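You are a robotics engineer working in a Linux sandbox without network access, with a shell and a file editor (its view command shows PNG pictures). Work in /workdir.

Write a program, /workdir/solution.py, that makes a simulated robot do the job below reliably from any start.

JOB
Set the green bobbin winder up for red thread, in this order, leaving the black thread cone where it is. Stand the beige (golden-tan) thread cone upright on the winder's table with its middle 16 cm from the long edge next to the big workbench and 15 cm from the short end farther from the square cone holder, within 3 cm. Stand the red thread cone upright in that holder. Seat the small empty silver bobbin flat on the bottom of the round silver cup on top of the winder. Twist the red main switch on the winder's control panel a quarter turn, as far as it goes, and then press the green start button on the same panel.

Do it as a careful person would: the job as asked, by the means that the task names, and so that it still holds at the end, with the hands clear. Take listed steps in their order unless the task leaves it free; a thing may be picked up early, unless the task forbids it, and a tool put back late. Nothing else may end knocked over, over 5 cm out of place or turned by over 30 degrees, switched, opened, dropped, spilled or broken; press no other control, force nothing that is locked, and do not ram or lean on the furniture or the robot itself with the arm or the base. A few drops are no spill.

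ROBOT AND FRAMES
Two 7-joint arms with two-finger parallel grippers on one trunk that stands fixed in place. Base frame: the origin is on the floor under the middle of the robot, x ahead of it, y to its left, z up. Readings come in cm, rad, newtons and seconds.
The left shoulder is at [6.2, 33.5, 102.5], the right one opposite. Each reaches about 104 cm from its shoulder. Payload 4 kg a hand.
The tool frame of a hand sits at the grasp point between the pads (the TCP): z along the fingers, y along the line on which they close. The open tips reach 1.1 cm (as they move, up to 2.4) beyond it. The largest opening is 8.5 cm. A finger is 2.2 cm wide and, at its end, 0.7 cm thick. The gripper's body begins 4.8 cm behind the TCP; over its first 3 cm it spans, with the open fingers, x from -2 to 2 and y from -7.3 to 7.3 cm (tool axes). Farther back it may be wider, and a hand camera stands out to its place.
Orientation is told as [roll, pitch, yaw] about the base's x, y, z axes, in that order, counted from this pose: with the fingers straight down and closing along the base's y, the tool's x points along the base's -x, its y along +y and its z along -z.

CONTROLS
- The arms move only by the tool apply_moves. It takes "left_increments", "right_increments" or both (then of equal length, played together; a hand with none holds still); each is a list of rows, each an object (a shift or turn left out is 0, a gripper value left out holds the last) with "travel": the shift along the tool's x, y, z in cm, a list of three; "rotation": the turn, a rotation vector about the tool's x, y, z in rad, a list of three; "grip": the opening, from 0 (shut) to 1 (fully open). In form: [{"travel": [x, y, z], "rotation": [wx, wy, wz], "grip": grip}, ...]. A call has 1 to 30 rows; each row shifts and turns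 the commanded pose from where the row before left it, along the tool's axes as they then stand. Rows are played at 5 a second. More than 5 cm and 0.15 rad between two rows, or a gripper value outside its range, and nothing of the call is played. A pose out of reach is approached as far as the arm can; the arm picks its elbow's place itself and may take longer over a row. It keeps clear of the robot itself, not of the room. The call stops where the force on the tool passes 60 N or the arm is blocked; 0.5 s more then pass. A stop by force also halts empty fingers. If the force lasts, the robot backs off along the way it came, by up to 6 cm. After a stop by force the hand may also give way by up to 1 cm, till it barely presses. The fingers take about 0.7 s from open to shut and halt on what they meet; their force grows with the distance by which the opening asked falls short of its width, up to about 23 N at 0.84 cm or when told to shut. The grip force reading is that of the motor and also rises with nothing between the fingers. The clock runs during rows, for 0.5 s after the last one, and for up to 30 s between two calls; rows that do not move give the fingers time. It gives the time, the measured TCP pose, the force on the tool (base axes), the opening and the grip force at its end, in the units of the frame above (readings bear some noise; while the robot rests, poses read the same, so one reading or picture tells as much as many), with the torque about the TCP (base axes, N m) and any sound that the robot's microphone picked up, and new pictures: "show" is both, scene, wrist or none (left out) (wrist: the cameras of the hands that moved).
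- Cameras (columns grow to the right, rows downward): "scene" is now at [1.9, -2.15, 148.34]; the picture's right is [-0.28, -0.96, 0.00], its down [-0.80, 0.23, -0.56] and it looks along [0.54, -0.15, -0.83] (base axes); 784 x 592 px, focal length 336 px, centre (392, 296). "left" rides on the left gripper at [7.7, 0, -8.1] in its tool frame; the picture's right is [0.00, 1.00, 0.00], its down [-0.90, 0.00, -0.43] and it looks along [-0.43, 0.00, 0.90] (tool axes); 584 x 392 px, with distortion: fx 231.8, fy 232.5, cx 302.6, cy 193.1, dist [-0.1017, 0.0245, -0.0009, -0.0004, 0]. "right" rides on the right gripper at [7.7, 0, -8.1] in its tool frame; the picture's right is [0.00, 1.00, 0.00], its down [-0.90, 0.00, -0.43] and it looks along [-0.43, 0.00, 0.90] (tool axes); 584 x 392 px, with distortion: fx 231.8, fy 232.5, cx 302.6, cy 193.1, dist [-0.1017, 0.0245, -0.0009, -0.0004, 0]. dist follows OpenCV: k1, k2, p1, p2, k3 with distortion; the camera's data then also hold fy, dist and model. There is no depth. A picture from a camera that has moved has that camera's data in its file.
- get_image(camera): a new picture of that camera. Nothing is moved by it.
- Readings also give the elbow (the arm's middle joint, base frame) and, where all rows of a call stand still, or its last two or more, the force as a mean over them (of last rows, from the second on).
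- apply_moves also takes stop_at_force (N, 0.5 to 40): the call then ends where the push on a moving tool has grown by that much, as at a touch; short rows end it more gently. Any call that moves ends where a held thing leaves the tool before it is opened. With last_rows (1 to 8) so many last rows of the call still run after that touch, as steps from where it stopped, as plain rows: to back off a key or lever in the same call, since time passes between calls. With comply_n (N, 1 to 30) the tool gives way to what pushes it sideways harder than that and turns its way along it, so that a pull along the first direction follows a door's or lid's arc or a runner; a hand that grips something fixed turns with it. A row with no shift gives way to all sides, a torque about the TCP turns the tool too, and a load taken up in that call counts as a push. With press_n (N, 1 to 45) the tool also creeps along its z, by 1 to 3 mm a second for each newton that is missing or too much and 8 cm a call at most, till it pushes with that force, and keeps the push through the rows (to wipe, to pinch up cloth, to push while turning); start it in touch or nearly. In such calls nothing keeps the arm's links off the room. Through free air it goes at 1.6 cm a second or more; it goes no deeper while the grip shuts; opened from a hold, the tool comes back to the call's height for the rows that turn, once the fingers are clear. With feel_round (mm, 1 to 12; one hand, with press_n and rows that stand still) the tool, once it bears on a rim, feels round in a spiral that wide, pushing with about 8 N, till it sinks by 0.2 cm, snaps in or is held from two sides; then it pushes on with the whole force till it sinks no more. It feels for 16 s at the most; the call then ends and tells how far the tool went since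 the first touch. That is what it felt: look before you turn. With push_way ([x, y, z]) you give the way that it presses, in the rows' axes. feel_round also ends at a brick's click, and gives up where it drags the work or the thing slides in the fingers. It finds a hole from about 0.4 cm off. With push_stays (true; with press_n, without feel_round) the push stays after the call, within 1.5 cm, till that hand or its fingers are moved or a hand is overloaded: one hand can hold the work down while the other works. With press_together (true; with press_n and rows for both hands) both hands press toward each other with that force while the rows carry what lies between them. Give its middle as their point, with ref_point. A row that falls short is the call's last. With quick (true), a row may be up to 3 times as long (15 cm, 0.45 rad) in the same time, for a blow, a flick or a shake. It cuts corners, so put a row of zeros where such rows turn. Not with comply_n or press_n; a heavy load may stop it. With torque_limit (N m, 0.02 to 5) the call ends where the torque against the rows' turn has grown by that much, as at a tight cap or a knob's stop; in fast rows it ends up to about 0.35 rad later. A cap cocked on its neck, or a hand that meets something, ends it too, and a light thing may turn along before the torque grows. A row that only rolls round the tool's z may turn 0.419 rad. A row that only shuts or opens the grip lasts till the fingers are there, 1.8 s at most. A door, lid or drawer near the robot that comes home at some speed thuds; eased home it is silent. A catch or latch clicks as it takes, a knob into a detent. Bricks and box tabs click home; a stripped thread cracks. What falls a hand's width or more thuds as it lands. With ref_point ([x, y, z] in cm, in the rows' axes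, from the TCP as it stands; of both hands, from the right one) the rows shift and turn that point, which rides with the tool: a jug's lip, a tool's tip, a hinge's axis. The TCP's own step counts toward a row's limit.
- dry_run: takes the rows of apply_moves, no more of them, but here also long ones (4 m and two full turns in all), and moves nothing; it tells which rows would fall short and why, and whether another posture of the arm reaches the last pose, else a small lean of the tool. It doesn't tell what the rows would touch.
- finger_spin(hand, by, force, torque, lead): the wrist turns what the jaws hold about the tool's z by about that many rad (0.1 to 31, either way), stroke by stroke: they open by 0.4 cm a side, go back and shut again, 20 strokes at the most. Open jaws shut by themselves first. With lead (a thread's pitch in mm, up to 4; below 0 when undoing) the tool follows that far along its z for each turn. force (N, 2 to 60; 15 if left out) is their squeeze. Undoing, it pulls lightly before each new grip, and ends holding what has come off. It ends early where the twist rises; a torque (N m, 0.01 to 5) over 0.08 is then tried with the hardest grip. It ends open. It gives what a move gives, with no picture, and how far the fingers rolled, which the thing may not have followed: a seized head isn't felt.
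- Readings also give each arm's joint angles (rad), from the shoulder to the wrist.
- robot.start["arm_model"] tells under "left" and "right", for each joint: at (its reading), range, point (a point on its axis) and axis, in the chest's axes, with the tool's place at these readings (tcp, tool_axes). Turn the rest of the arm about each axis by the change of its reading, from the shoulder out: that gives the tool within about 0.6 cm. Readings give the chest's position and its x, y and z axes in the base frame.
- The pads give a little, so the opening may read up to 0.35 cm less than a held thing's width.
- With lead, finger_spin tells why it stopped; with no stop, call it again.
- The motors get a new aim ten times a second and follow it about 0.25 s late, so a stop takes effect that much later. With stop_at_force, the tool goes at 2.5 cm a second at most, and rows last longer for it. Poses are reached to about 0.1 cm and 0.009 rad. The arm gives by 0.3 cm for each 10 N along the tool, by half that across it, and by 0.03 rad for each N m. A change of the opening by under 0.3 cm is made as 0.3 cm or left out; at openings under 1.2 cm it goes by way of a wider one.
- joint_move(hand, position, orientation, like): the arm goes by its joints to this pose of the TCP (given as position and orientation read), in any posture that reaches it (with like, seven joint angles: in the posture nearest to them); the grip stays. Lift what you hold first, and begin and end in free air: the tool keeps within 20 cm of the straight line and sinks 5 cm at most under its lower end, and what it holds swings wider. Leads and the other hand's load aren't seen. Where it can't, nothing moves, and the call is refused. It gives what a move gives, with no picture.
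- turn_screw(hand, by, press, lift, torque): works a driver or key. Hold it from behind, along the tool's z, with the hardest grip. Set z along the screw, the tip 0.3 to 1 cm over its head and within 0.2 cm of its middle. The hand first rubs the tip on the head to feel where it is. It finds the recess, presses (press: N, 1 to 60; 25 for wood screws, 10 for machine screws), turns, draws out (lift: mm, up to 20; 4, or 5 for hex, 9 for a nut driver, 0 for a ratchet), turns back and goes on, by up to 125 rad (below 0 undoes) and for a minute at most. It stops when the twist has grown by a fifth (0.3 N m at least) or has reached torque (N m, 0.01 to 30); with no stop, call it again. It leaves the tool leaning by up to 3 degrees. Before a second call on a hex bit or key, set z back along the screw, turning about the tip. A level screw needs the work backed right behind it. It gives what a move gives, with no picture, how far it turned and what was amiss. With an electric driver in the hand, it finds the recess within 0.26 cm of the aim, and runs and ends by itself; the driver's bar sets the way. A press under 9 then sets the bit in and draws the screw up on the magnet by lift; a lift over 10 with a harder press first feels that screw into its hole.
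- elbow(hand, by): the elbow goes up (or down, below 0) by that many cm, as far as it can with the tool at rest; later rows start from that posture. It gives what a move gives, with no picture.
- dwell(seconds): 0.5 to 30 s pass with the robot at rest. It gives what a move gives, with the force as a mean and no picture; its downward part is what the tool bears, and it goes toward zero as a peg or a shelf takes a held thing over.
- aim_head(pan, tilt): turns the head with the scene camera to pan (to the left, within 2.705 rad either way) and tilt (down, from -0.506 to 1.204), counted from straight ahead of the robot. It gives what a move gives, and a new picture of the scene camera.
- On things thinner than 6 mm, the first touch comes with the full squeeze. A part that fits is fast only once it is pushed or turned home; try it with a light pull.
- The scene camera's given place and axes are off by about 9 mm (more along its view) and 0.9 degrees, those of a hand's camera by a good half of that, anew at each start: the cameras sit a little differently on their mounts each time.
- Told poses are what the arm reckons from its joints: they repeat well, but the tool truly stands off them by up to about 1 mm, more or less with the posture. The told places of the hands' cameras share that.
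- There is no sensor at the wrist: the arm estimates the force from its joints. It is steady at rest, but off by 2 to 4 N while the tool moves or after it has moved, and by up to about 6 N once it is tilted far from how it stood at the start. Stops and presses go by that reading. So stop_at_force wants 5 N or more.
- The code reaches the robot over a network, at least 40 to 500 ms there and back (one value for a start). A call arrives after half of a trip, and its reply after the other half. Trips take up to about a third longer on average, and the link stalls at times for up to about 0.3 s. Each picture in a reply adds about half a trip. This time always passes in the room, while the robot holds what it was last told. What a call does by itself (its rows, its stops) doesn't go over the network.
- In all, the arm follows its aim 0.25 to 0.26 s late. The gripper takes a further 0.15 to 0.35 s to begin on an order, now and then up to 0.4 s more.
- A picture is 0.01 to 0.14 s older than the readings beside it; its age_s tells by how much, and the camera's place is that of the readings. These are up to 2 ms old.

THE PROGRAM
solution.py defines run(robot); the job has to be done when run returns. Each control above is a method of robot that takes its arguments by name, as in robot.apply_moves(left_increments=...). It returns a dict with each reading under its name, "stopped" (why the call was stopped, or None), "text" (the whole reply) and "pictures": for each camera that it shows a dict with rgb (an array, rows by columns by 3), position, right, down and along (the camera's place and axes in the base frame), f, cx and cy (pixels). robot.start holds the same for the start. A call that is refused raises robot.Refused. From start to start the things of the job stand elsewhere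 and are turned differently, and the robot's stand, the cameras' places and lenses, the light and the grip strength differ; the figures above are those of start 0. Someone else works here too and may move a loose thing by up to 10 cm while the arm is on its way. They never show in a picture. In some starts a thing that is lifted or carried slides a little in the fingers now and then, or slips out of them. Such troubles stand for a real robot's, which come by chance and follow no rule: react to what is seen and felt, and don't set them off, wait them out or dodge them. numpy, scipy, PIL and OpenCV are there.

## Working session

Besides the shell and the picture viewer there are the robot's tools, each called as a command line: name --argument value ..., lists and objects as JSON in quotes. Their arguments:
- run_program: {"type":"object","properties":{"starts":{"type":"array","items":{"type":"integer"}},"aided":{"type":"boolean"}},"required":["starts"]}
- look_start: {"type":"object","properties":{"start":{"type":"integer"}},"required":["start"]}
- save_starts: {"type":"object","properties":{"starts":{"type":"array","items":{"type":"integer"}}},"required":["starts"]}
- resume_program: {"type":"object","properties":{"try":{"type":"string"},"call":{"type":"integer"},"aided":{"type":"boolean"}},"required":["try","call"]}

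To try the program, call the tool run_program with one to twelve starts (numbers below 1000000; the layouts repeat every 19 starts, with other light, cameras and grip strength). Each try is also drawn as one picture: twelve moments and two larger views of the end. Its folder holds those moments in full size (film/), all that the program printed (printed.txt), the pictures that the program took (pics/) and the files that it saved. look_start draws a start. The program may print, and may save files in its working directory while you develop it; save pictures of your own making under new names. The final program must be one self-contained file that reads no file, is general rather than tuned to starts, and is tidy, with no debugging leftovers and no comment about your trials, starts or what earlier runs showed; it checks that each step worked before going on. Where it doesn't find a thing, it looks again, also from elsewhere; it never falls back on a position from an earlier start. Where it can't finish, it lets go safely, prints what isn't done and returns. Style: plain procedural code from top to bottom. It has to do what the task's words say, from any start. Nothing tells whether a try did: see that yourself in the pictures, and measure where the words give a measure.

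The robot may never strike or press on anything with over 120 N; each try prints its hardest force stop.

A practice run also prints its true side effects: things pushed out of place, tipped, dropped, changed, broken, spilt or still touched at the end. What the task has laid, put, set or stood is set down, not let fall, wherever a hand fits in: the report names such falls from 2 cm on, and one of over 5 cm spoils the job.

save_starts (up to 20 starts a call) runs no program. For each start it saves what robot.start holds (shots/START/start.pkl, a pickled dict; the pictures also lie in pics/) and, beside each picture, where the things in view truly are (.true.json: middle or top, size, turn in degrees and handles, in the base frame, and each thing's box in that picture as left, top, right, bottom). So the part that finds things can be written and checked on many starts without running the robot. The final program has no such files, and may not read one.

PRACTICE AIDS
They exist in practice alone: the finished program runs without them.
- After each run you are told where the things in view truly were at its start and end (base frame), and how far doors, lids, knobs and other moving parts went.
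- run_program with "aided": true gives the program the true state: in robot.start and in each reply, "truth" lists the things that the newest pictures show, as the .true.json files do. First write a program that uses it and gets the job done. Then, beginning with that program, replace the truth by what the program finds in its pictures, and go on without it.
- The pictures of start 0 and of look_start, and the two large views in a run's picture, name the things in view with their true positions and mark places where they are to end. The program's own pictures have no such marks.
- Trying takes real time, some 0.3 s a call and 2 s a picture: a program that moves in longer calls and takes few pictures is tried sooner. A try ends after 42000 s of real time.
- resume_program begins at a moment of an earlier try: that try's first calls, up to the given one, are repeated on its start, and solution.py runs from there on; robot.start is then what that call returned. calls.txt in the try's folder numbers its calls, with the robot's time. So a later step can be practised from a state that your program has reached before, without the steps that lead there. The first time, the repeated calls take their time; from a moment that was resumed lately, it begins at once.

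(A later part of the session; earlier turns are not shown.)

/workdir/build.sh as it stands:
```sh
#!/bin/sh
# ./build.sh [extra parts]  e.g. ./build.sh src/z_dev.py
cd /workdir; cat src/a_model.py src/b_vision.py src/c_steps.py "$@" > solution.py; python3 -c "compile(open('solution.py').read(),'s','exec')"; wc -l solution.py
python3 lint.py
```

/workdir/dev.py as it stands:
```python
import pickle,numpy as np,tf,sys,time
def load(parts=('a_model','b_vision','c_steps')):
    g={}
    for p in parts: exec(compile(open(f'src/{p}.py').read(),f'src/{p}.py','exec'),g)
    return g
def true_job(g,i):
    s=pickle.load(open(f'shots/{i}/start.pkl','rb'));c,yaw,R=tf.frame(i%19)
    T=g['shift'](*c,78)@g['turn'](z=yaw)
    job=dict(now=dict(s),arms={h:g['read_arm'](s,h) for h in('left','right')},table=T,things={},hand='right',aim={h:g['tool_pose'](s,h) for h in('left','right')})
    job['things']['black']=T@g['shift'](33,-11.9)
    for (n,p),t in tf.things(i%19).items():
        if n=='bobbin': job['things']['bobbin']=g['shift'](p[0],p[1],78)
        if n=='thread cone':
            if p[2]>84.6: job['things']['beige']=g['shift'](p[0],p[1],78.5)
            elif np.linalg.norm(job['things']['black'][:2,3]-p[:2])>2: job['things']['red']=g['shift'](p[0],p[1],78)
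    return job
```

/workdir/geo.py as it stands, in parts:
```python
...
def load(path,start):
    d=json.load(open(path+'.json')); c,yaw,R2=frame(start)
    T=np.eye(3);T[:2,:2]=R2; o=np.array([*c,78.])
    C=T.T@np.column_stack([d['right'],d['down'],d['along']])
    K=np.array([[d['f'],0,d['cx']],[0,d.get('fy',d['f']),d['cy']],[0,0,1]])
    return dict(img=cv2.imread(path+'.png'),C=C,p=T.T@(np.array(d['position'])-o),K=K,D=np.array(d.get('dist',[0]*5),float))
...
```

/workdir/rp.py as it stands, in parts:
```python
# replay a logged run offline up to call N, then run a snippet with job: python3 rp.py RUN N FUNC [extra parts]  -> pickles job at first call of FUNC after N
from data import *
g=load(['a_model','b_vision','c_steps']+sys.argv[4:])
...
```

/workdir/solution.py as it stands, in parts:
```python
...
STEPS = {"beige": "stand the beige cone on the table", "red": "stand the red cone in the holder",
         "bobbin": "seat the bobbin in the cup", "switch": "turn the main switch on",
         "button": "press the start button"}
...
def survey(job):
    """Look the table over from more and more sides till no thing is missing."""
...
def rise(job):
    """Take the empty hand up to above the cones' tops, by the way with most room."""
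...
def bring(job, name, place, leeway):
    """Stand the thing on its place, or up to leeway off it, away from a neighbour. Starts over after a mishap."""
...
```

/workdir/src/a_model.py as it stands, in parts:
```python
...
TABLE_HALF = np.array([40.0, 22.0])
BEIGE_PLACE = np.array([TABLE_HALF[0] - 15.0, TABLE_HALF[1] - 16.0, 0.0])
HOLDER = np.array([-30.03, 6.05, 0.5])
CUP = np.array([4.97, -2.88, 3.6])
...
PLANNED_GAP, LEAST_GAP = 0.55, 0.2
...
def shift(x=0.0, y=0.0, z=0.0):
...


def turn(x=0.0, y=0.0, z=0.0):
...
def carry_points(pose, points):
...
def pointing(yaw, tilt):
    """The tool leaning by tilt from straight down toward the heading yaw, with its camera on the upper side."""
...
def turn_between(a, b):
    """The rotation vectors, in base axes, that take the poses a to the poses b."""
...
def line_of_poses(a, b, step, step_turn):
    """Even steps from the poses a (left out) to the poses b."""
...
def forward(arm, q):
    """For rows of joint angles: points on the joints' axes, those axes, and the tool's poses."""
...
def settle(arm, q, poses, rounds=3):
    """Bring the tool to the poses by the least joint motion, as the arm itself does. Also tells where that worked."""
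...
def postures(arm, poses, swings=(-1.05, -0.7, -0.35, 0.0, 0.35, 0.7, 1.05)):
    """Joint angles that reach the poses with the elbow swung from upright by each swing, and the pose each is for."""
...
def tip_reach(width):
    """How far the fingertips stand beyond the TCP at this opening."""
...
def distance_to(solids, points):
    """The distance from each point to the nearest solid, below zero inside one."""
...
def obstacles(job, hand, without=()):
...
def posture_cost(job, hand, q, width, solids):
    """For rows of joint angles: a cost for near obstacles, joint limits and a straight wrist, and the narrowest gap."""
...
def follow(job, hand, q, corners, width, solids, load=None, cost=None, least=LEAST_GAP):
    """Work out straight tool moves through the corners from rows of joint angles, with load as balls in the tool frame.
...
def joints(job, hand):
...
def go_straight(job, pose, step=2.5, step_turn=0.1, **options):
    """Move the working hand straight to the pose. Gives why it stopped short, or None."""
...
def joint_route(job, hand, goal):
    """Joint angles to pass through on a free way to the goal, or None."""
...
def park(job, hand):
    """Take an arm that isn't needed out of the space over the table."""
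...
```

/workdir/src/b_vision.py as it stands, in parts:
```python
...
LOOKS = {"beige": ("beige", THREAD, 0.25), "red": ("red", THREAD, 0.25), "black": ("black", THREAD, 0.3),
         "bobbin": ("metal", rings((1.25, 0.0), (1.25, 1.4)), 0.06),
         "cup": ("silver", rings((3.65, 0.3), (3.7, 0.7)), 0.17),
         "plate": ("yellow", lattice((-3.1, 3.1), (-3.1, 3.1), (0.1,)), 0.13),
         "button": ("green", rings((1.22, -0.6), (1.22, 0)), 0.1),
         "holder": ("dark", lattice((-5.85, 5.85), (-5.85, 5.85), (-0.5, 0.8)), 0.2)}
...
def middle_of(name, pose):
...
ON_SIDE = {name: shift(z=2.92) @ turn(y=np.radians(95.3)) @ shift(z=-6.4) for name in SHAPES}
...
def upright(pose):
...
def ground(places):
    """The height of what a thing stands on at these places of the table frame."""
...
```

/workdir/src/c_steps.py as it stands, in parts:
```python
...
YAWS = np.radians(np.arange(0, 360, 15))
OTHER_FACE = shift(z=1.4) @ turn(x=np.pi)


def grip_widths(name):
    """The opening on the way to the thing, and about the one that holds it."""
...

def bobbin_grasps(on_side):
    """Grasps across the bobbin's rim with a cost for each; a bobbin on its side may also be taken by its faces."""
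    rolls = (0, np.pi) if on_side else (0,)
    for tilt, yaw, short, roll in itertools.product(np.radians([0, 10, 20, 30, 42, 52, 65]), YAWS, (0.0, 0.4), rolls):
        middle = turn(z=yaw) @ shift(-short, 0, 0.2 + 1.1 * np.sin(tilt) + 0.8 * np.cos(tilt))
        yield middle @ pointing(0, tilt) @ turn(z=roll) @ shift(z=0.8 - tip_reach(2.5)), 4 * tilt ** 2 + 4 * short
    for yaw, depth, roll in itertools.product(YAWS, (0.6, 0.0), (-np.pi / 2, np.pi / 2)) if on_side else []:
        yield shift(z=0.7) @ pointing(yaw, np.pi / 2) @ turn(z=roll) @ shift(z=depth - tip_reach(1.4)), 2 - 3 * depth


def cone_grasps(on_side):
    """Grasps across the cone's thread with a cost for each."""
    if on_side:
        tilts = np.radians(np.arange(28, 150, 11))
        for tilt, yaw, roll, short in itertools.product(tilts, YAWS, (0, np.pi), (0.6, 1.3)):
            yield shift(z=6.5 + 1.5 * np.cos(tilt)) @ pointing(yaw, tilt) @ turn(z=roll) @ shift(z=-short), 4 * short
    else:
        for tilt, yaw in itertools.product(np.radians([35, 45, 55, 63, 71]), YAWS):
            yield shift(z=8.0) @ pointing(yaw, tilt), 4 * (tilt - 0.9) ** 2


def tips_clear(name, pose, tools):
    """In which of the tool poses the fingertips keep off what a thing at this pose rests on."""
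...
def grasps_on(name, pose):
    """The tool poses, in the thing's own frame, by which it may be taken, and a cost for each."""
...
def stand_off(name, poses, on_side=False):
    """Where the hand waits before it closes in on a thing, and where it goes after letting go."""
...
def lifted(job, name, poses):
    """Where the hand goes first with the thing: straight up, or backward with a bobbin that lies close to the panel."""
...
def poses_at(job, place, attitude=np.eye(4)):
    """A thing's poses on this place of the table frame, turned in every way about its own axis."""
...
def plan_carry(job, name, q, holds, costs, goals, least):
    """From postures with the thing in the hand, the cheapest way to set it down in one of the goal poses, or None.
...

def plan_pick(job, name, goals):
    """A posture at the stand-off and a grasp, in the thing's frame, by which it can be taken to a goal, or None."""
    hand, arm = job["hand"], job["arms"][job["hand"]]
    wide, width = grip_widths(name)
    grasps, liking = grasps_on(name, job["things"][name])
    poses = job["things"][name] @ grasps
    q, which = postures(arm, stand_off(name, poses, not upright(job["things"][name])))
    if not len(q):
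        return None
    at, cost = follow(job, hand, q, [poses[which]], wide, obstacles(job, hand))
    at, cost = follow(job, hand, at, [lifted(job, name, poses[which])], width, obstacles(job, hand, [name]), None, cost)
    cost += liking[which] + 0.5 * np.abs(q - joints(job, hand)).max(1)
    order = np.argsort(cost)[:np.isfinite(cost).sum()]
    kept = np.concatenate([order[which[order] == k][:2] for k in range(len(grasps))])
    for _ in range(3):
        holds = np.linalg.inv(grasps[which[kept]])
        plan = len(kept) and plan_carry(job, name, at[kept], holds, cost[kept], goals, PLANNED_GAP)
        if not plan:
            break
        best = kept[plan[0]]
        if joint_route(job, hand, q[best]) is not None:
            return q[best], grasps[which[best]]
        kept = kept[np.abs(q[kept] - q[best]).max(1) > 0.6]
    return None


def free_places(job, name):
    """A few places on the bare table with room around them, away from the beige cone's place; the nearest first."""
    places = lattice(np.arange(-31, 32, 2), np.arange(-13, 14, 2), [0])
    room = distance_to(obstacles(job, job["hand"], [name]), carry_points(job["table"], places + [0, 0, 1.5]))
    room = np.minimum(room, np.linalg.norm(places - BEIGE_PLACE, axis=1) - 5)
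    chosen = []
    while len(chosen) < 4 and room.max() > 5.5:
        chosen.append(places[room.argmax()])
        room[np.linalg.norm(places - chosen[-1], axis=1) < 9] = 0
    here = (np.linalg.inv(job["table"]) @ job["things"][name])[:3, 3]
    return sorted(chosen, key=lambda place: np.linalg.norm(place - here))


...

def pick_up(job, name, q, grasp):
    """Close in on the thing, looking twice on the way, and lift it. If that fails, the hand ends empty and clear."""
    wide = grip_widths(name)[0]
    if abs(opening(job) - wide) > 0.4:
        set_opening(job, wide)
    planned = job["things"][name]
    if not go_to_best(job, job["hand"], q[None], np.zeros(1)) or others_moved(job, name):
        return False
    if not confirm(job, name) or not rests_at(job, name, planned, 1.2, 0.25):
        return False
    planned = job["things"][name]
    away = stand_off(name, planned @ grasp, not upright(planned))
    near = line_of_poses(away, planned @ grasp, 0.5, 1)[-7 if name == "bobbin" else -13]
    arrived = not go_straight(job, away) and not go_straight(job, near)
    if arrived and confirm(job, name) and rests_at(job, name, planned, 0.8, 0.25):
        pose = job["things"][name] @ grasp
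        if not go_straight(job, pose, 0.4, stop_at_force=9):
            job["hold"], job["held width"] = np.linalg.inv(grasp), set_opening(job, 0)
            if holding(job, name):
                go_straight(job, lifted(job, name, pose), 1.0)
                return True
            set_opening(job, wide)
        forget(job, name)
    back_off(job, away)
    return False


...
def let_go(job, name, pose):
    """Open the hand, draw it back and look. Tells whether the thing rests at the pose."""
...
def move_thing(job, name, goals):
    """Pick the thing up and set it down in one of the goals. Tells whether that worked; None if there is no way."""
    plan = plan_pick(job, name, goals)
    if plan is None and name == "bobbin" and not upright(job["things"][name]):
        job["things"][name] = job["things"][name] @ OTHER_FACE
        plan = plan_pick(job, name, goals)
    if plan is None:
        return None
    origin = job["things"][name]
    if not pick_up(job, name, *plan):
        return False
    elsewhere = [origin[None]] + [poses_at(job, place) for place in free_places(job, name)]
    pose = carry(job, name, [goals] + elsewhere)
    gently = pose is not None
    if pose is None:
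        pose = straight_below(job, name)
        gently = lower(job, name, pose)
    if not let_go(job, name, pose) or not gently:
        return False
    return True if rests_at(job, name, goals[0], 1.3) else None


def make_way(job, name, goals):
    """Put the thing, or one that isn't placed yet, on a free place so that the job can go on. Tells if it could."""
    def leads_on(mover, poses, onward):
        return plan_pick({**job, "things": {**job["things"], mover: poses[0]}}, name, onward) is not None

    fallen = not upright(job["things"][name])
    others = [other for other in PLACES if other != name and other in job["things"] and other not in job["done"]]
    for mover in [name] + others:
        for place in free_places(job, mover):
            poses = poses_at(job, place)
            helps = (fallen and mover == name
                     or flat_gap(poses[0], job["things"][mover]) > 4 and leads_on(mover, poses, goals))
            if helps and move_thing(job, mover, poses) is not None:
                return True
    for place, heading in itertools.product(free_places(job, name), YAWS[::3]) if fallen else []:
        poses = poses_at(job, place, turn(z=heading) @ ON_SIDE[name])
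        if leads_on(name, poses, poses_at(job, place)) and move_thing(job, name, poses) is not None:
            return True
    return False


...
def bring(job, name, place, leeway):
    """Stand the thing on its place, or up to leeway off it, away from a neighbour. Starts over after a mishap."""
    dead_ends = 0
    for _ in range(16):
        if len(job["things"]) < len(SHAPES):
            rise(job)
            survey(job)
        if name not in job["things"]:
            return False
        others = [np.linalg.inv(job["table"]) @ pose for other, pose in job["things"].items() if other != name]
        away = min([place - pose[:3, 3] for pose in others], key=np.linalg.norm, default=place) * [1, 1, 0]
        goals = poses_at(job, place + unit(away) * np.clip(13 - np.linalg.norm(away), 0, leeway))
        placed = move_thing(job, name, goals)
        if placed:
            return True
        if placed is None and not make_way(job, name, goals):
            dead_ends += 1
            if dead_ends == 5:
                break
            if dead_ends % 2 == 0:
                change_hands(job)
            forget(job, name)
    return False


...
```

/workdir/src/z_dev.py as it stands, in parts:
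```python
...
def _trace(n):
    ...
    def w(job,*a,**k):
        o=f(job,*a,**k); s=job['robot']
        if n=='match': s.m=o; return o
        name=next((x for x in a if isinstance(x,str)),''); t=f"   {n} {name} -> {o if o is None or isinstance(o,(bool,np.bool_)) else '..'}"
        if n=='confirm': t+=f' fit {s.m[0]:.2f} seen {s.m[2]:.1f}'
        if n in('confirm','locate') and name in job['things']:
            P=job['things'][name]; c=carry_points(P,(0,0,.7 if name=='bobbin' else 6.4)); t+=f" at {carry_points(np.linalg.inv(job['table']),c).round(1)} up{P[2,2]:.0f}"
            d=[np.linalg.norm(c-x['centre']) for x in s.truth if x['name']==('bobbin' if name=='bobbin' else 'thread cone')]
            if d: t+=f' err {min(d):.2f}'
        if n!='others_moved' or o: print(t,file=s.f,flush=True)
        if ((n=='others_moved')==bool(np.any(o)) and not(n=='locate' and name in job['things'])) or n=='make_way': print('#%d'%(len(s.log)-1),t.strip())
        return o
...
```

View /workdir/v/a.png

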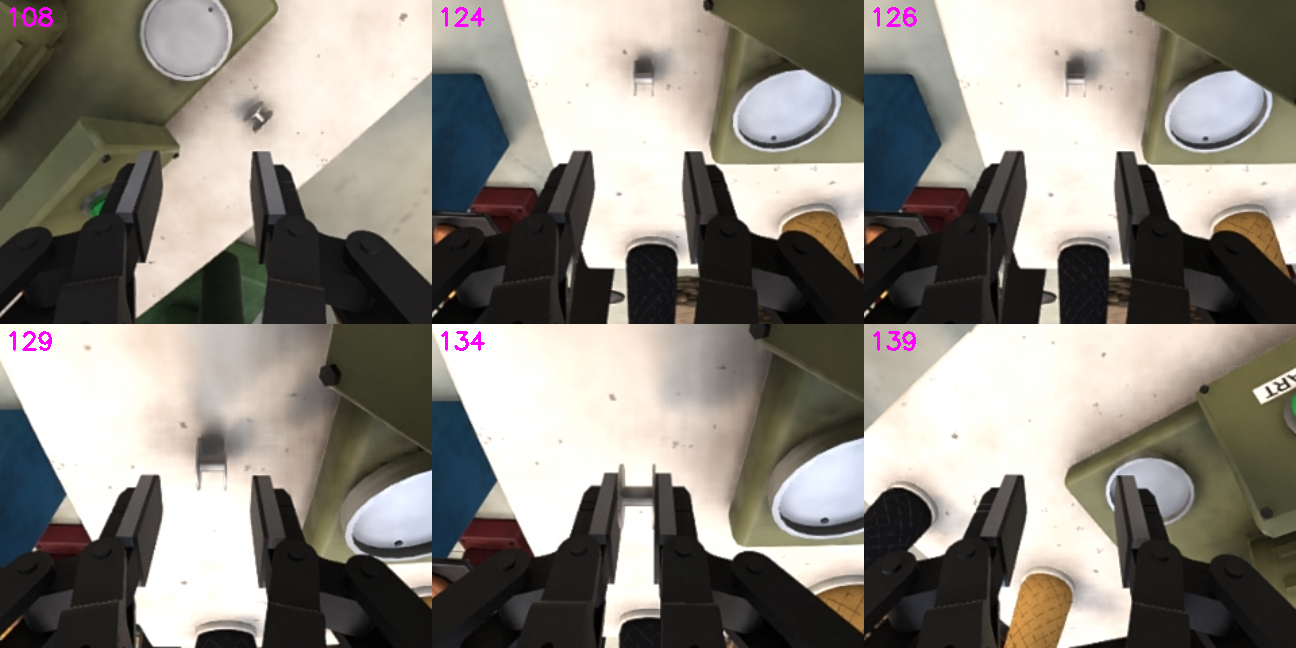

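```bash
cd /workdir; export OMP_NUM_THREADS=1; python3 rp.py 015_start207 118 move_thing && cp /tmp/job.pkl /tmp/job207.pkl && python3 - <<'E'
from data import *
g=load();globals().update(g)
job,(name,goals),_=pickle.load(open('/tmp/job207.pkl','rb'))
Ti=np.linalg.inv(job['table']);hand='right';arm=job['arms'][hand];wide,width=grip_widths(name)
for face in range(2):
    P=job['things'][name];print('axis',(Ti@P)[:3,2].round(2))
    grasps,liking=grasps_on(name,P);poses=P@grasps
    q,which=postures(arm,stand_off(name,poses,True))
    at,c1=follow(job,hand,q,[poses[which]],wide,obstacles(job,hand))
    at,c2=follow(job,hand,at,[lifted(job,name,poses[which])],width,obstacles(job,hand,[name]),None,c1)
    tilt=np.degrees(np.arccos(-grasps[:,2,2])).round()
    for t in np.unique(tilt):
        m=tilt[which]==t;ok=m&np.isfinite(c2)
        r=ok.any() and plan_carry(job,name,at[ok],np.linalg.inv(grasps[which[ok]]),c2[ok],goals,PLANNED_GAP) is not None
        print(t,(tilt==t).sum(),'postures',m.sum(),'approach',np.isfinite(c1[m]).sum(),'lift',ok.sum(),'cup',r)
    job['things'][name]=P@OTHER_FACE
E
```

```text
saved at 119
axis [0. 1. 0.]
30.0 2 postures 0 approach 0 lift 0 cup False
42.0 2 postures 0 approach 0 lift 0 cup False
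52.0 2 postures 0 approach 0 lift 0 cup False
65.0 2 postures 0 approach 0 lift 0 cup False
90.0 28 postures 149 approach 46 lift 46 cup False
axis [-0. -1. -0.]
30.0 2 postures 0 approach 0 lift 0 cup False
42.0 2 postures 0 approach 0 lift 0 cup False
52.0 2 postures 0 approach 0 lift 0 cup False
65.0 2 postures 0 approach 0 lift 0 cup False
90.0 28 postures 149 approach 46 lift 46 cup False
```

```bash
cd /workdir && cp src/c_steps.py src/c_steps_015.bak && python3 - <<'E'
p='src/c_steps.py';s=open(p).read()
def rep(a,b):
    global s
    assert s.count(a)==1,a
    s=s.replace(a,b)
def between(a,b): return s[s.index(a):s.index(b)]
rep('OTHER_FACE = shift(z=1.4) @ turn(x=np.pi)\n','')
rep(between('def bobbin_grasps','def cone_grasps'),'''def bobbin_grasps(on_side):
    """Grasps across the bobbin's rim with a cost for each; a bobbin on its side may also be taken by its faces."""
    if on_side:
        for yaw, roll in itertools.product(YAWS, (0, np.pi)):
            yield shift(z=0.7) @ pointing(yaw, np.pi / 2) @ turn(z=roll + np.pi / 2) @ shift(z=-0.3 - tip_reach(1.4)), 1
            for tilt in np.radians([55, 72, 90, 108, 125]):
                yield shift(z=0.7) @ pointing(yaw, tilt) @ turn(z=roll) @ shift(z=0.5 - tip_reach(2.5)), 0
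    else:
        for tilt, yaw, short in itertools.product(np.radians([0, 10, 20, 30, 42, 52, 65]), YAWS, (0.0, 0.4)):
            middle = turn(z=yaw) @ shift(-short, 0, 0.2 + 1.1 * np.sin(tilt) + 0.8 * np.cos(tilt))
            yield middle @ pointing(0, tilt) @ shift(z=0.8 - tip_reach(2.5)), 4 * tilt ** 2 + 4 * short


''')
rep(between('def plan_pick','def free_places'),'''def approaches(job, name):
    """The ways to close in on a thing: postures at the stand-off, postures at the thing, grasps and costs."""
    hand, pose = job["hand"], job["things"][name]
    grasps, liking = grasps_on(name, pose)
    q, which = postures(job["arms"][hand], stand_off(name, pose @ grasps, not upright(pose)))
    at, cost = follow(job, hand, q, [pose @ grasps[which]], grip_widths(name)[0], obstacles(job, hand))
    return q, at, grasps[which], cost + liking[which] + 0.5 * np.abs(q - joints(job, hand)).max(1)


def plan_pick(job, name, goals):
    """A posture at the stand-off and a grasp, in the thing's frame, by which it can be taken to a goal, or None."""
    hand = job["hand"]
    q, at, grasps, cost = approaches(job, name)
    at, cost = follow(job, hand, at, [lifted(job, name, job["things"][name] @ grasps)], grip_widths(name)[1],
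                      obstacles(job, hand, [name]), None, cost)
    order = np.argsort(cost)[:np.isfinite(cost).sum()]
    same_grasp = (grasps[order, None] == grasps[order]).all((2, 3))
    kept = order[np.tril(same_grasp).sum(1) <= 2]
    for _ in range(3):
        holds = np.linalg.inv(grasps[kept])
        plan = len(kept) and plan_carry(job, name, at[kept], holds, cost[kept], goals, PLANNED_GAP)
        if not plan:
            break
        best = kept[plan[0]]
        if joint_route(job, hand, q[best]) is not None:
            return q[best], grasps[best]
        kept = kept[np.abs(q[kept] - q[best]).max(1) > 0.6]
    return None


def tipped(pose, side):
    """For a bobbin on its rim and a side (1 or -1): its pose leaning past the tipping point, and where it then lies."""
    edge = shift(1.25, 0, 0.7 + 0.7 * side)
    leaning = shift(z=0.5) @ pose @ edge @ turn(y=0.78 * side) @ np.linalg.inv(edge)
    return leaning, shift(*carry_points(pose @ edge, (0, 0, 1.25 * side)))


def plan_tipping(job):
    """A posture at the stand-off, a grasp and a side by which a bobbin on its rim can be tipped over, or None."""
    hand, pose, plans = job["hand"], job["things"]["bobbin"], []
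    solids = obstacles(job, hand, ["bobbin"])
    q, at, grasps, cost = approaches(job, "bobbin")
    for side in (1, -1):
        leaning, flat = tipped(pose, side)
        place, ends = (np.linalg.inv(job["table"]) @ flat)[:3, 3], leaning @ grasps
        room = min(distance_to(solids, flat[:3, 3] + [0, 0, 1.5]), *(TABLE_HALF - np.abs(place[:2])))
        if room > 1.2 and abs(ground(place) - place[2]) < 0.3:
            total = follow(job, hand, at, [ends, stand_off("bobbin", ends)], grip_widths("bobbin")[0], solids, None,
                           np.where(tips_clear("bobbin", pose, ends), cost, np.inf))[1]
            plans += [(total[k] + 6 / room, k, side) for k in np.flatnonzero(np.isfinite(total))]
    for _, k, side in sorted(plans)[:6]:
        if joint_route(job, hand, q[k]) is not None:
            return q[k], grasps[k], side
    return None


''')
rep('''def pick_up(job, name, q, grasp):
    """Close in on the thing, looking twice on the way, and lift it. If that fails, the hand ends empty and clear."""''','''def take_hold(job, name, q, grasp):
    """Close in on the thing, looking twice on the way, and grip it. If that fails, the hand ends empty and clear."""''')
rep('''                go_straight(job, lifted(job, name, pose), 1.0)
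''','')
rep('''    if plan is None and name == "bobbin" and not upright(job["things"][name]):
        job["things"][name] = job["things"][name] @ OTHER_FACE
        plan = plan_pick(job, name, goals)
''','')
rep('''    if not pick_up(job, name, *plan):
        return False
''','''    if not take_hold(job, name, *plan):
        return False
    go_straight(job, lifted(job, name, job["aim"][job["hand"]]), 1.0)
''')
rep('''def make_way(''','''def tip_over(job):
    """Lay a bobbin that stands on its rim flat on the spot, so that it can't roll. Tells whether there was a way."""
    plan = plan_tipping(job)
    if plan is None:
        return False
    q, grasp, side = plan
    if take_hold(job, "bobbin", q, grasp):
        leaning, flat = tipped(job["things"]["bobbin"], side)
        go_straight(job, shift(z=0.3) @ job["aim"][job["hand"]])
        go_straight(job, leaning @ grasp)
        let_go(job, "bobbin", flat)
    return True


def make_way(''')
rep('''        others = [np.linalg.inv(job["table"]) @ pose for other''','''        if name == "bobbin" and not upright(job["things"][name]) and tip_over(job):
            continue
        others = [np.linalg.inv(job["table"]) @ pose for other''')
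open(p,'w').write(s)
E
./build.sh src/z_dev.py; awk 'length>120{print FILENAME":"FNR": "length}' src/[abc]_[mvs]*.py; cat src/y_rim2.py
cat > t6.py <<'E'
from dev import *
g=load();globals().update(g)
def fake_go(job,hand,route):
    job['now'][hand+'_joint angles']=route[-1].tolist(); return True
g['go_by_joints']=fake_go
rng=np.random.default_rng(int(sys.argv[1]));ok=0;N=int(sys.argv[2]);faces=0
for n in range(N):
    i=rng.integers(19);job=true_job(g,i);T=job['table'];park(job,'left')
    job['things'].update(beige=T@shift(*BEIGE_PLACE),red=T@shift(*HOLDER))
    while True:
        u=np.array([rng.uniform(-12,18),rng.uniform(-19,6),0]);u[2]=ground(u);h=rng.uniform(0,3.14)
        P=T@shift(*u)@turn(z=h)@ON_SIDE['bobbin']
        if distance_to(obstacles(job,'right',['bobbin']),carry_points(P,LOOKS['bobbin'][1])+[0,0,.1]).min()>0.05: break
    job['things']['bobbin']=P;p=plan_tipping(job)
    if p is None: print(i,u.round(1),round(np.degrees(h)),'direct',plan_pick(job,'bobbin',poses_at(job,CUP)) is not None)
    else: ok+=1;faces+=abs(p[1][2,1])>.9
print(ok,'of',N,'faces',faces)
E
export OMP_NUM_THREADS=1; (python3 t6.py 1 50 > o1 2>&1 & python3 t6.py 2 50 > o2 2>&1; wait); cat o1 o2
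```

```text
1533 solution.py
unused []


_mt=move_thing
def work(job):
    rng=np.random.default_rng(int(abs(job['table'][0,3])*1000));park(job,'left');survey(job);job['done']=['beige','red'];T=job['table']
    for rep in range(2):
        for k in range(rep+1):
          if 'bobbin' not in job['things']: rise(job);survey(job)
          for n in range(30):
            p=np.r_[np.array([(3,-13),(3,-8.7)][k])+rng.uniform(-1,1,2)*[(16,4),(10,.3)][k],0]
            hd=rng.uniform(-3.14,3.14);G=poses_at(job,p,turn(z=hd)@ON_SIDE['bobbin']);r=_mt(job,'bobbin',G)
            if r is not None: break
        print('rim at',p.round(1),round(np.degrees(hd)),r)
        job['things'].pop('bobbin',None)
        print('cup',bring(job,'bobbin',CUP,0),[t['tilt'] for t in job['robot'].truth if t['name']=='bobbin'])
    rise(job);job['done']=list(STEPS)
8 [ 16.5 -15.4   0. ] 171 direct False
9 [-2.6 -8.4  0. ] 149 direct False
7 [  4.1 -10.8   0. ] 142 direct False
1 [2.6 5.5 3. ] 173 direct False
5 [ 9.7 -5.5  3. ] 50 direct False
13 [17.1 -6.1  0. ] 21 direct False
16 [  5.8 -12.5   0. ] 151 direct False
8 [ 3.3 -6.2  3. ] 135 direct False
1 [-6.3  1.1  3. ] 34 direct False
2 [-9.6  2.4  3. ] 155 direct False
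15 [14.8 -8.4  0. ] 106 direct False
16 [8.2 4.  3. ] 149 direct False
0 [14.6 -2.5  0. ] 44 direct False
12 [-5.6  1.8  3. ] 11 direct False
11 [ 7.  -9.5  0. ] 130 direct False
2 [7.  1.3 3. ] 61 direct False
10 [10.9 -1.6  3. ] 23 direct False
2 [11.2  0.8  3. ] 137 direct False
18 [5.9 3.9 3. ] 124 direct False
6 [-3.1  0.2  3. ] 95 direct False
9 [-3.1  2.2  3. ] 22 direct False
18 [-6.4 -9.2  0. ] 42 direct False
13 [13.2 -9.2  0. ] 175 direct False
0 [ 8.8 -6.   3. ] 56 direct False
11 [17.6 -0.   0. ] 65 direct False
16 [-0.6 -9.5  0. ] 91 direct False
12 [-3.4 -0.3  3. ] 80 direct False
3 [ 18.  -12.4   0. ] 153 direct False
11 [10. -4.  3.] 52 direct False
14 [4.2 0.3 3.6] 95 direct False
15 [  3.3 -15.4   0. ] 129 direct False
19 of 50 faces 15
15 [-3.   1.4  3. ] 17 direct False
4 [ 6.  -0.8  3.6] 34 direct False
8 [13.5 -2.9  0. ] 73 direct False
11 [5.8 2.6 3. ] 79 direct False
9 [14.8 -3.7  0. ] 149 direct False
8 [  8.8 -10.5   0. ] 94 direct False
9 [11.  -8.8  0. ] 35 direct False
3 [-11.4   1.8   3. ] 18 direct False
2 [ 1.5 -6.8  3. ] 112 direct False
11 [16.1 -0.2  0. ] 103 direct False
9 [-10.7 -11.6   0. ] 167 direct False
4 [-11.6 -11.6   0. ] 2 direct False
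18 [-0.3 -9.8  0. ] 94 direct False
0 [15.3  5.   0. ] 11 direct False
12 [15.1  2.7  0. ] 143 direct False
0 [1.4 1.1 3. ] 148 direct False
7 [4.4 0.8 3. ] 73 direct False
15 [6.2 5.2 3. ] 8 direct False
18 [14.5 -5.   0. ] 128 direct False
15 [ 5.7 -3.3  3.6] 125 direct False
16 [5.1 5.  3. ] 128 direct False
14 [  0.7 -11.6   0. ] 117 direct False
1 [2.8 3.8 3. ] 133 direct False
3 [12.9  5.1  0. ] 3 direct False
1 [11.7 -0.8  3. ] 163 direct False
10 [2.6 3.3 3. ] 44 direct False
4 [-6.6  1.   3. ] 111 direct False
5 [17.7  5.1  0. ] 178 direct False
6 [ 3.8 -8.4  0. ] 119 direct False
21 of 50 faces 16
```

```bash
cd /workdir && cat > t7.py <<'E'
from dev import *
g=load();globals().update(g)
def fake_go(job,hand,route):
    job['now'][hand+'_joint angles']=route[-1].tolist(); return True
g['go_by_joints']=fake_go
for i,u,v,h in eval(sys.argv[1]):
    job=true_job(g,i);T=job['table'];park(job,'left');job['things'].update(beige=T@shift(*BEIGE_PLACE),red=T@shift(*HOLDER))
    P=job['things']['bobbin']=T@shift(u,v,ground(np.array([u,v])))@turn(z=np.radians(h))@ON_SIDE['bobbin'];S=obstacles(job,'right',['bobbin'])
    q,at,G,c=approaches(job,'bobbin');F=np.abs(G[:,2,1])>.9;n=lambda m:f'{(m&F).sum()}/{(m&~F).sum()}';o=f'{i} post {n(F|~F)} appr {n(np.isfinite(c))}'
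    for side in(1,-1):
        E=tipped(P,side)[0]@G;t=np.where(tips_clear('bobbin',P,E),c,np.inf);a,t1=follow(job,'right',at,[E],3.7,S,None,t);t2=follow(job,'right',a,[stand_off('bobbin',E)],3.7,S,None,t1)[1]
        o+=f' | tips {n(np.isfinite(t))} tip {n(np.isfinite(t1))} back {n(np.isfinite(t2))}'
    print(o)
E
OMP_NUM_THREADS=1 python3 t7.py "[(8,16.5,-15.4,171),(16,5.8,-12.5,151),(15,3.3,-15.4,129),(7,4.1,-10.8,142),(14,.7,-11.6,117),(8,8.8,-10.5,94),(11,7,-9.5,130),(15,5.7,-3.3,125)]"
```

```text
8 post 0/32 appr 0/26 | tips 0/26 tip 0/0 back 0/0 | tips 0/26 tip 0/0 back 0/0
16 post 126/112 appr 124/62 | tips 52/62 tip 0/0 back 0/0 | tips 52/62 tip 0/0 back 0/0
15 post 126/103 appr 107/64 | tips 48/64 tip 0/0 back 0/0 | tips 48/64 tip 0/0 back 0/0
7 post 202/120 appr 159/60 | tips 78/60 tip 0/0 back 0/0 | tips 78/60 tip 0/0 back 0/0
14 post 132/138 appr 12/52 | tips 12/52 tip 0/0 back 0/0 | tips 12/52 tip 0/9 back 0/0
8 post 99/26 appr 47/26 | tips 21/26 tip 0/0 back 0/0 | tips 21/26 tip 0/0 back 0/0
11 post 96/78 appr 70/13 | tips 22/13 tip 0/0 back 0/0 | tips 22/13 tip 0/0 back 0/0
15 post 98/78 appr 44/39 | tips 22/39 tip 0/0 back 0/0 | tips 22/39 tip 0/0 back 0/0
```

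```bash
cd /workdir && cat >> t7.py <<'E'
    arm=job['arms']['right'];m=np.isfinite(t);qq=at[m];print(np.linalg.norm(turn_between(forward(arm,qq)[2],E[m]),axis=1)[:3],(E[m][0]-forward(arm,qq)[2][0])[:3,3])
    for Q in line_of_poses(forward(arm,qq)[2],E[m],3,.2):
        mv,r=settle(arm,qq,Q,2);c_,gap=posture_cost(job,'right',mv,3.7,S);print(r.sum(),(gap>.2).sum(),(np.abs(mv-qq).max(1)<.5).sum(),gap.max().round(2));qq=mv
E
OMP_NUM_THREADS=1 python3 t7.py "[(7,4.1,-10.8,142),(15,3.3,-15.4,129)]"
```

```text
7 post 202/120 appr 159/60 | tips 78/60 tip 0/0 back 0/0 | tips 78/60 tip 0/0 back 0/0
[0.78000026 0.78000027 0.77999995] [-2.96765952 -0.56483701 -0.16634879]
112 131 122 2.71
45 94 115 2.72
34 49 66 4.45
34 11 91 6.44
15 post 126/103 appr 107/64 | tips 48/64 tip 0/0 back 0/0 | tips 48/64 tip 0/0 back 0/0
[0.77999802 0.77999804 0.7799985 ] [ 1.95535767 -2.30321479 -0.16636364]
112 112 112 4.27
60 107 112 6.45
0 48 52 6.46
0 61 108 6.46
```

```bash
cd /workdir && python3 - <<'E'
p='src/c_steps.py';s=open(p).read()
def rep(a,b):
    global s
    assert s.count(a)==1,a
    s=s.replace(a,b)
def between(a,b): return s[s.index(a):s.index(b)]
rep(between('def tipped','def free_places'),'''def tipping(pose, side, swing):
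    """The poses by which a bobbin on its rim swings round and leans to a side (1 or -1), and where it then falls."""
    middle, edge = shift(*middle_of("bobbin", pose)), shift(1.25, 0, 0.7 + 0.7 * side)
    hinge = middle @ turn(z=swing) @ np.linalg.inv(middle) @ pose @ edge
    leaning = hinge @ turn(y=0.78 * side) @ np.linalg.inv(edge)
    return ([shift(z=0.5) @ step for step in [pose] + line_of_poses(pose, leaning, 9, 0.5)],
            shift(*carry_points(hinge, (0, 0, 1.25 * side))))


def plan_tipping(job):
    """A posture at the stand-off, a grasp, a side and a swing by which a bobbin on its rim is tipped over, or None."""
    hand, pose, plans = job["hand"], job["things"]["bobbin"], []
    solids = obstacles(job, hand, ["bobbin"])
    q, at, grasps, cost = approaches(job, "bobbin")
    for side, swing in itertools.product((1, -1), np.radians(np.arange(-120, 121, 30))):
        steps, flat = tipping(pose, side, swing)
        place, way = (np.linalg.inv(job["table"]) @ flat)[:3, 3], [step @ grasps for step in steps]
        room = min(distance_to(solids, flat[:3, 3] + [0, 0, 1.5]), *(TABLE_HALF - np.abs(place[:2])))
        if room > 1.2 and abs(ground(place) - place[2]) < 0.3:
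            total = np.where(tips_clear("bobbin", pose, way[-1]), cost, np.inf)
            way.append(stand_off("bobbin", way[-1]))
            total = follow(job, hand, at, way, grip_widths("bobbin")[0], solids, None, total)[1] + abs(swing)
            plans += [(total[k], k, side, swing) for k in np.flatnonzero(np.isfinite(total))]
    for _, k, side, swing in sorted(plans)[:6]:
        if joint_route(job, hand, q[k]) is not None:
            return q[k], grasps[k], side, swing
    return None


''')
rep('''    q, grasp, side = plan
''','''    q, grasp, side, swing = plan
''')
rep('''        leaning, flat = tipped(job["things"]["bobbin"], side)
        go_straight(job, shift(z=0.3) @ job["aim"][job["hand"]])
        go_straight(job, leaning @ grasp)
''','''        steps, flat = tipping(job["things"]["bobbin"], side, swing)
        for step in steps:
            if go_straight(job, step @ grasp):
                break
''')
open(p,'w').write(s)
E
./build.sh src/z_dev.py; sed -i 's/if p is None: print.*/if p is None: print(i,u.round(1),round(np.degrees(h)),"appr",np.isfinite(approaches(job,"bobbin")[3]).sum(),end="; ")/' t6.py
export OMP_NUM_THREADS=1; time (python3 t6.py 1 50 > o1 2>&1 & python3 t6.py 2 50 > o2 2>&1; wait); cat o1 o2
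```

```text
1537 solution.py
unused []
9 [-2.6 -8.4  0. ] 149 appr 0; 1 [2.6 5.5 3. ] 173 appr 0; 5 [ 9.7 -5.5  3. ] 50 appr 26; 8 [ 3.3 -6.2  3. ] 135 appr 13; 1 [-6.3  1.1  3. ] 34 appr 0; 2 [-9.6  2.4  3. ] 155 appr 0; 0 [14.6 -2.5  0. ] 44 appr 0; 12 [-5.6  1.8  3. ] 11 appr 0; 2 [7.  1.3 3. ] 61 appr 54; 10 [10.9 -1.6  3. ] 23 appr 24; 18 [5.9 3.9 3. ] 124 appr 0; 6 [-3.1  0.2  3. ] 95 appr 0; 9 [-3.1  2.2  3. ] 22 appr 0; 18 [-6.4 -9.2  0. ] 42 appr 0; 13 [13.2 -9.2  0. ] 175 appr 0; 0 [ 8.8 -6.   3. ] 56 appr 39; 11 [17.6 -0.   0. ] 65 appr 39; 16 [-0.6 -9.5  0. ] 91 appr 26; 12 [-3.4 -0.3  3. ] 80 appr 0; 3 [ 18.  -12.4   0. ] 153 appr 85; 30 of 50 faces 23
15 [-3.   1.4  3. ] 17 appr 0; 8 [13.5 -2.9  0. ] 73 appr 0; 11 [5.8 2.6 3. ] 79 appr 26; 9 [14.8 -3.7  0. ] 149 appr 0; 9 [11.  -8.8  0. ] 35 appr 0; 3 [-11.4   1.8   3. ] 18 appr 0; 2 [ 1.5 -6.8  3. ] 112 appr 21; 11 [16.1 -0.2  0. ] 103 appr 34; 9 [-10.7 -11.6   0. ] 167 appr 68; 18 [-0.3 -9.8  0. ] 94 appr 39; 0 [15.3  5.   0. ] 11 appr 13; 12 [15.1  2.7  0. ] 143 appr 0; 0 [1.4 1.1 3. ] 148 appr 0; 15 [6.2 5.2 3. ] 8 appr 0; 18 [14.5 -5.   0. ] 128 appr 0; 16 [5.1 5.  3. ] 128 appr 0; 1 [2.8 3.8 3. ] 133 appr 0; 3 [12.9  5.1  0. ] 3 appr 0; 10 [2.6 3.3 3. ] 44 appr 0; 4 [-6.6  1.   3. ] 111 appr 0; 5 [17.7  5.1  0. ] 178 appr 11; 6 [ 3.8 -8.4  0. ] 119 appr 0; 28 of 50 faces 23
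real	0m38.624s
user	1m14.708s
sys	0m0.135s
```

```bash
cd /workdir && sed -i 's/rng.uniform(-12,18),rng.uniform(-19,6)/rng.uniform(-1,10),rng.uniform(-17,-8)/' t6.py; export OMP_NUM_THREADS=1; time (python3 t6.py 1 30 > o1 2>&1 & python3 t6.py 2 30 > o2 2>&1; wait); cat o1 o2; python3 - <<'E'
from data import *
g=load();globals().update(g)
job,(name,goals),_=pickle.load(open('/tmp/job207.pkl','rb'));p=plan_tipping(job);print(p and p[2:])
E
cat > src/y_rim2.py <<'E'


_mt=move_thing
def work(job):
    rng=np.random.default_rng(int(abs(job['table'][0,3])*1000));park(job,'left');survey(job);job['done']=['beige','red'];T=job['table']
    for rep in range(2):
        if 'bobbin' not in job['things']: rise(job);survey(job)
        for n in range(30):
            p=np.r_[np.array((2,-13))+rng.uniform(-1,1,2)*(10,4),0]
            hd=rng.uniform(-3.14,3.14);G=poses_at(job,p,turn(z=hd)@ON_SIDE['bobbin']);r=_mt(job,'bobbin',G)
            if r is not None: break
        print('rim at',p.round(1),round(np.degrees(hd)),r)
        job['things'].pop('bobbin',None)
        print('cup',bring(job,'bobbin',CUP,0),[t['tilt'] for t in job['robot'].truth if t['name']=='bobbin'])
    rise(job);job['done']=list(STEPS)
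_to=tip_over
def tip_over(job):
    r=_to(job);print('#%d tip'%len(job['robot'].log),r,[t['tilt'] for t in job['robot'].truth if t['name']=='bobbin']);return r
E
sed -i "s/if ((n=='others_moved')==bool(np.any(o)) and not(n=='locate' and name in job\['things'\]))/if ((n=='others_moved')==bool(np.any(o)) and n not in('locate','view_from') and not(n=='move_thing' and o is None))/" src/z_dev.py; ./build.sh src/y_rim2.py src/z_dev.py
```

```text
5 [ 0.8 -8.3  0. ] 93 appr 0; 8 [ 6.  -9.8  0. ] 173 appr 0; 8 [ 9.1 -9.6  0. ] 159 appr 39; 27 of 30 faces 24
17 [ 6.  -8.3  0. ] 123 appr 0; 4 [ 2.3 -8.7  0. ] 141 appr 0; 28 of 30 faces 23
(-1, np.float64(0.0))
1555 solution.py
unused []
real	0m31.401s
user	1m2.043s
sys	0m0.116s
```

run_program --starts '[112,117,124]' --aided true

```text
start 112: the program ran to its end; ended at 200 s after 103 calls; force stops 0; side effects: none; picture: runs/016_start112/film.png
truly, at the start (base frame, cm): thread cone middle [41.0, -15.8, 84.9], turned 7.0 degrees; winder table top [71.5, -18.1, 78.0], turned -173.0 degrees; thread cone middle [95.0, -19.0, 84.4], turned 132.0 degrees; bobbin winder cone holder top [41.0, -15.8, 78.5], turned 7.0 degrees; bobbin middle [67.4, -31.8, 78.7], turned 4.0 degrees; bobbin winder cup top [76.8, -20.5, 81.6], turned 7.0 degrees; bobbin winder main switch middle [55.9, -28.5, 87.4], turned to -0.0 degrees (shut 0.0, open 90.0); bobbin winder start button middle [65.1, -26.5, 87.5], slid to -0.0 (shut 0.0, open 0.4); bobbin winder drive wheel middle [72.7, -9.9, 86.5], turned to -0.0 degrees (shut 0.0, open 360.0); bagged pair middle [64.3, 36.7, 93.4], turned -14.0 degrees; bagged pair middle [57.8, 46.8, 104.5], turned 76.0 degrees; bobbin winder turning cup middle [76.8, -20.5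, 81.5], turned to 0.0 degrees (shut 0.0, open 360.0)
truly, at the end (base frame, cm): thread cone middle [41.0, -15.8, 84.9], turned 7.0 degrees; winder table top [71.5, -18.1, 78.0], turned -173.0 degrees; thread cone middle [95.0, -19.0, 84.4], turned 132.0 degrees; bobbin winder cone holder top [41.0, -15.8, 78.5], turned 7.0 degrees; bobbin middle [76.8, -20.5, 82.3], turned -118.0 degrees; bobbin winder cup top [76.8, -20.5, 81.6], turned 6.0 degrees; bobbin winder main switch middle [55.9, -28.5, 87.4], turned to -0.0 degrees (shut 0.0, open 90.0); bobbin winder start button middle [65.1, -26.5, 87.5], slid to -0.0 (shut 0.0, open 0.4); bobbin winder turning cup middle [76.8, -20.5, 81.5], turned to -1.2 degrees (shut 0.0, open 360.0); bobbin winder drive wheel middle [72.7, -9.9, 86.5], turned to -0.0 degrees (shut 0.0, open 360.0); thread cone middle [105.7, -26.1, 84.4], turned 97.0 degrees; court shoe middle [45.8, 63.4, 94.1], turned 12.0 degrees; lining scraps middle [43.4, 49.1, 92.5], turned 92.0 degrees
truly, parts that move: bobbin winder main switch turns from 0 (shut) to 90 (open) degrees: -0 at the start, -0 to -0 on the way, -0 at the end; bobbin winder start button slides from 0 (shut) to 4 (open) mm: -0 at the start, -0 to -0 on the way, -0 at the end; bobbin winder drive wheel turns from 0 (shut) to 360 (open) degrees: -0 at the start, -0 to -0 on the way, -0 at the end; bobbin winder turning cup turns from 0 (shut) to 360 (open) degrees: 0 at the start, -1.2 to 0 on the way, -1.2 at the end
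#34 stopped in row 1 (right hand): the held thing left the tool; the comma 
#34 carry bobbin -> None
#38 confirm bobbin -> False fit 0.05 seen 0.9
rim at [  9.9 -13.3   0. ] -141 False
cup True [0]
rim at [  6.3 -10.3   0. ] -81 None
cup True [0]
All done
cpu 68

start 117: the program ran to its end; ended at 952 s after 414 calls; force stops 0; side effects: none; picture: runs/016_start117/film.png
truly, at the start (base frame, cm): thread cone middle [38.4, 1.3, 84.9], turned 0.0 degrees; winder table top [68.3, -5.0, 78.0], turned 180.0 degrees; thread cone middle [92.0, -19.4, 84.4], turned 70.0 degrees; bobbin winder cone holder top [38.4, 1.3, 78.5], turned 0.0 degrees; bobbin middle [63.5, -17.6, 78.7], turned 156.0 degrees; bobbin winder cup top [73.3, -8.0, 81.6], turned 0.0 degrees; bobbin winder main switch middle [51.5, -13.3, 87.4], turned to -0.0 degrees (shut 0.0, open 90.0); bobbin winder start button middle [61.0, -12.5, 87.5], slid to -0.0 (shut 0.0, open 0.4); bobbin winder drive wheel middle [70.6, 3.0, 86.5], turned to -0.0 degrees (shut 0.0, open 360.0); bobbin winder turning cup middle [73.3, -8.0, 81.5], turned to 0.0 degrees (shut 0.0, open 360.0)
truly, at the end (base frame, cm): thread cone middle [38.4, 1.3, 84.9], turned 0.0 degrees; winder table top [68.3, -5.0, 78.0], turned 180.0 degrees; thread cone middle [92.0, -19.4, 84.4], turned 70.0 degrees; bobbin winder cone holder top [38.4, 1.3, 78.5], turned 0.0 degrees; bobbin middle [73.5, -8.0, 82.3], turned -102.0 degrees; bobbin winder cup top [73.3, -8.0, 81.6], turned -2.0 degrees; bobbin winder main switch middle [51.5, -13.3, 87.4], turned to -0.0 degrees (shut 0.0, open 90.0); bobbin winder start button middle [61.0, -12.5, 87.5], slid to -0.0 (shut 0.0, open 0.4); bobbin winder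 turning cup middle [73.3, -8.0, 81.5], turned to -1.9 degrees (shut 0.0, open 360.0); bobbin winder drive wheel middle [70.6, 3.0, 86.5], turned to -0.0 degrees (shut 0.0, open 360.0); lining scraps middle [49.1, 65.3, 92.5], turned 84.0 degrees; court shoe middle [53.3, 79.1, 94.1], turned 4.0 degrees; thread cone middle [101.2, -17.2, 84.4], turned 90.0 degrees; bagged pair middle [63.1, 61.1, 104.5], turned 69.0 degrees
truly, parts that move: bobbin winder main switch turns from 0 (shut) to 90 (open) degrees: -0 at the start, -0 to -0 on the way, -0 at the end; bobbin winder start button slides from 0 (shut) to 4 (open) mm: -0 at the start, -0 to -0 on the way, -0 at the end; bobbin winder drive wheel turns from 0 (shut) to 360 (open) degrees: -0 at the start, -0 to -0 on the way, -0 at the end; bobbin winder turning cup turns from 0 (shut) to 360 (open) degrees: 0 at the start, -1.9 to 0 on the way, -1.9 at the end
rim at [  1.1 -11.2   0. ] -82 True
#63 confirm bobbin -> False fit 0.39 seen 1.0
#63 move_thing bobbin -> False
#109 tip True [90]
#124 tip True [90]
#139 tip True [90]
#154 tip True [90]
#169 tip True [90]
#185 tip True [90]
#201 tip True [90]
#216 tip True [90]
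#231 tip True [90]
#246 tip True [90]
#261 tip True [90]
#276 tip True [90]
#291 tip True [90]
#306 tip True [90]
#321 tip True [90]
cup False [90]
rim at [ -2.7 -11.4   0. ] -61 True
#390 tip True [0]
cup True [0]
All done
cpu 364

start 124: the program ran to its end; ended at 396 s after 170 calls; force stops 0; side effects: none; picture: runs/016_start124/film.png
truly, at the start (base frame, cm): thread cone middle [33.8, 6.4, 84.9], turned 4.0 degrees; winder table top [64.1, 2.3, 78.0], turned -176.0 degrees; thread cone middle [81.4, -12.8, 84.4], turned 150.0 degrees; bobbin winder cone holder top [33.8, 6.4, 78.5], turned 4.0 degrees; bobbin middle [73.2, -5.4, 78.7], turned 118.0 degrees; bobbin winder cup top [69.3, -0.3, 81.6], turned 4.0 degrees; bobbin winder main switch middle [48.0, -7.2, 87.4], turned to -0.0 degrees (shut 0.0, open 90.0); bobbin winder start button middle [57.3, -5.7, 87.5], slid to -0.0 (shut 0.0, open 0.4); bobbin winder drive wheel middle [65.9, 10.5, 86.5], turned to -0.0 degrees (shut 0.0, open 360.0)
truly, at the end (base frame, cm): thread cone middle [33.8, 6.4, 84.9], turned 4.0 degrees; winder table top [64.1, 2.3, 78.0], turned -176.0 degrees; thread cone middle [81.4, -12.8, 84.4], turned 150.0 degrees; bobbin winder cone holder top [33.8, 6.4, 78.5], turned 4.0 degrees; bobbin middle [69.4, -0.3, 82.3], turned 44.0 degrees; bobbin winder cup top [69.3, -0.3, 81.6], turned 1.0 degrees; bobbin winder main switch middle [48.0, -7.2, 87.4], turned to -0.0 degrees (shut 0.0, open 90.0); bobbin winder start button middle [57.3, -5.7, 87.5], slid to -0.0 (shut 0.0, open 0.4); bobbin winder turning cup middle [69.3, -0.3, 81.5], turned to -2.8 degrees (shut 0.0, open 360.0); bobbin winder drive wheel middle [65.9, 10.5,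 86.5], turned to -0.0 degrees (shut 0.0, open 360.0); lining scraps middle [40.0, 71.0, 92.5], turned 88.0 degrees; court shoe middle [43.2, 85.2, 94.1], turned 8.0 degrees; thread cone middle [97.8, -7.5, 84.4], turned 94.0 degrees; bagged pair middle [54.2, 67.9, 104.5], turned 73.0 degrees; bagged pair middle [42.8, 100.6, 93.9], turned -168.0 degrees
truly, parts that move: bobbin winder main switch turns from 0 (shut) to 90 (open) degrees: -0 at the start, -0 to -0 on the way, -0 at the end; bobbin winder start button slides from 0 (shut) to 4 (open) mm: -0 at the start, -0 to -0 on the way, -0 at the end; bobbin winder drive wheel turns from 0 (shut) to 360 (open) degrees: -0 at the start, -0 to -0 on the way, -0 at the end; bobbin winder turning cup turns from 0 (shut) to 360 (open) degrees: 0 at the start, -3.7 to 0 on the way, -2.8 at the end
rim at [ -0.3 -11.9   0. ] 53 None
#37 confirm bobbin -> False fit 0.43 seen 0.7
#38 move_thing bobbin -> False
cup True [0]
rim at [ -3.8 -14.2   0. ] -96 True
#145 tip True [180]
cup True [180]
All done
cpu 175
```

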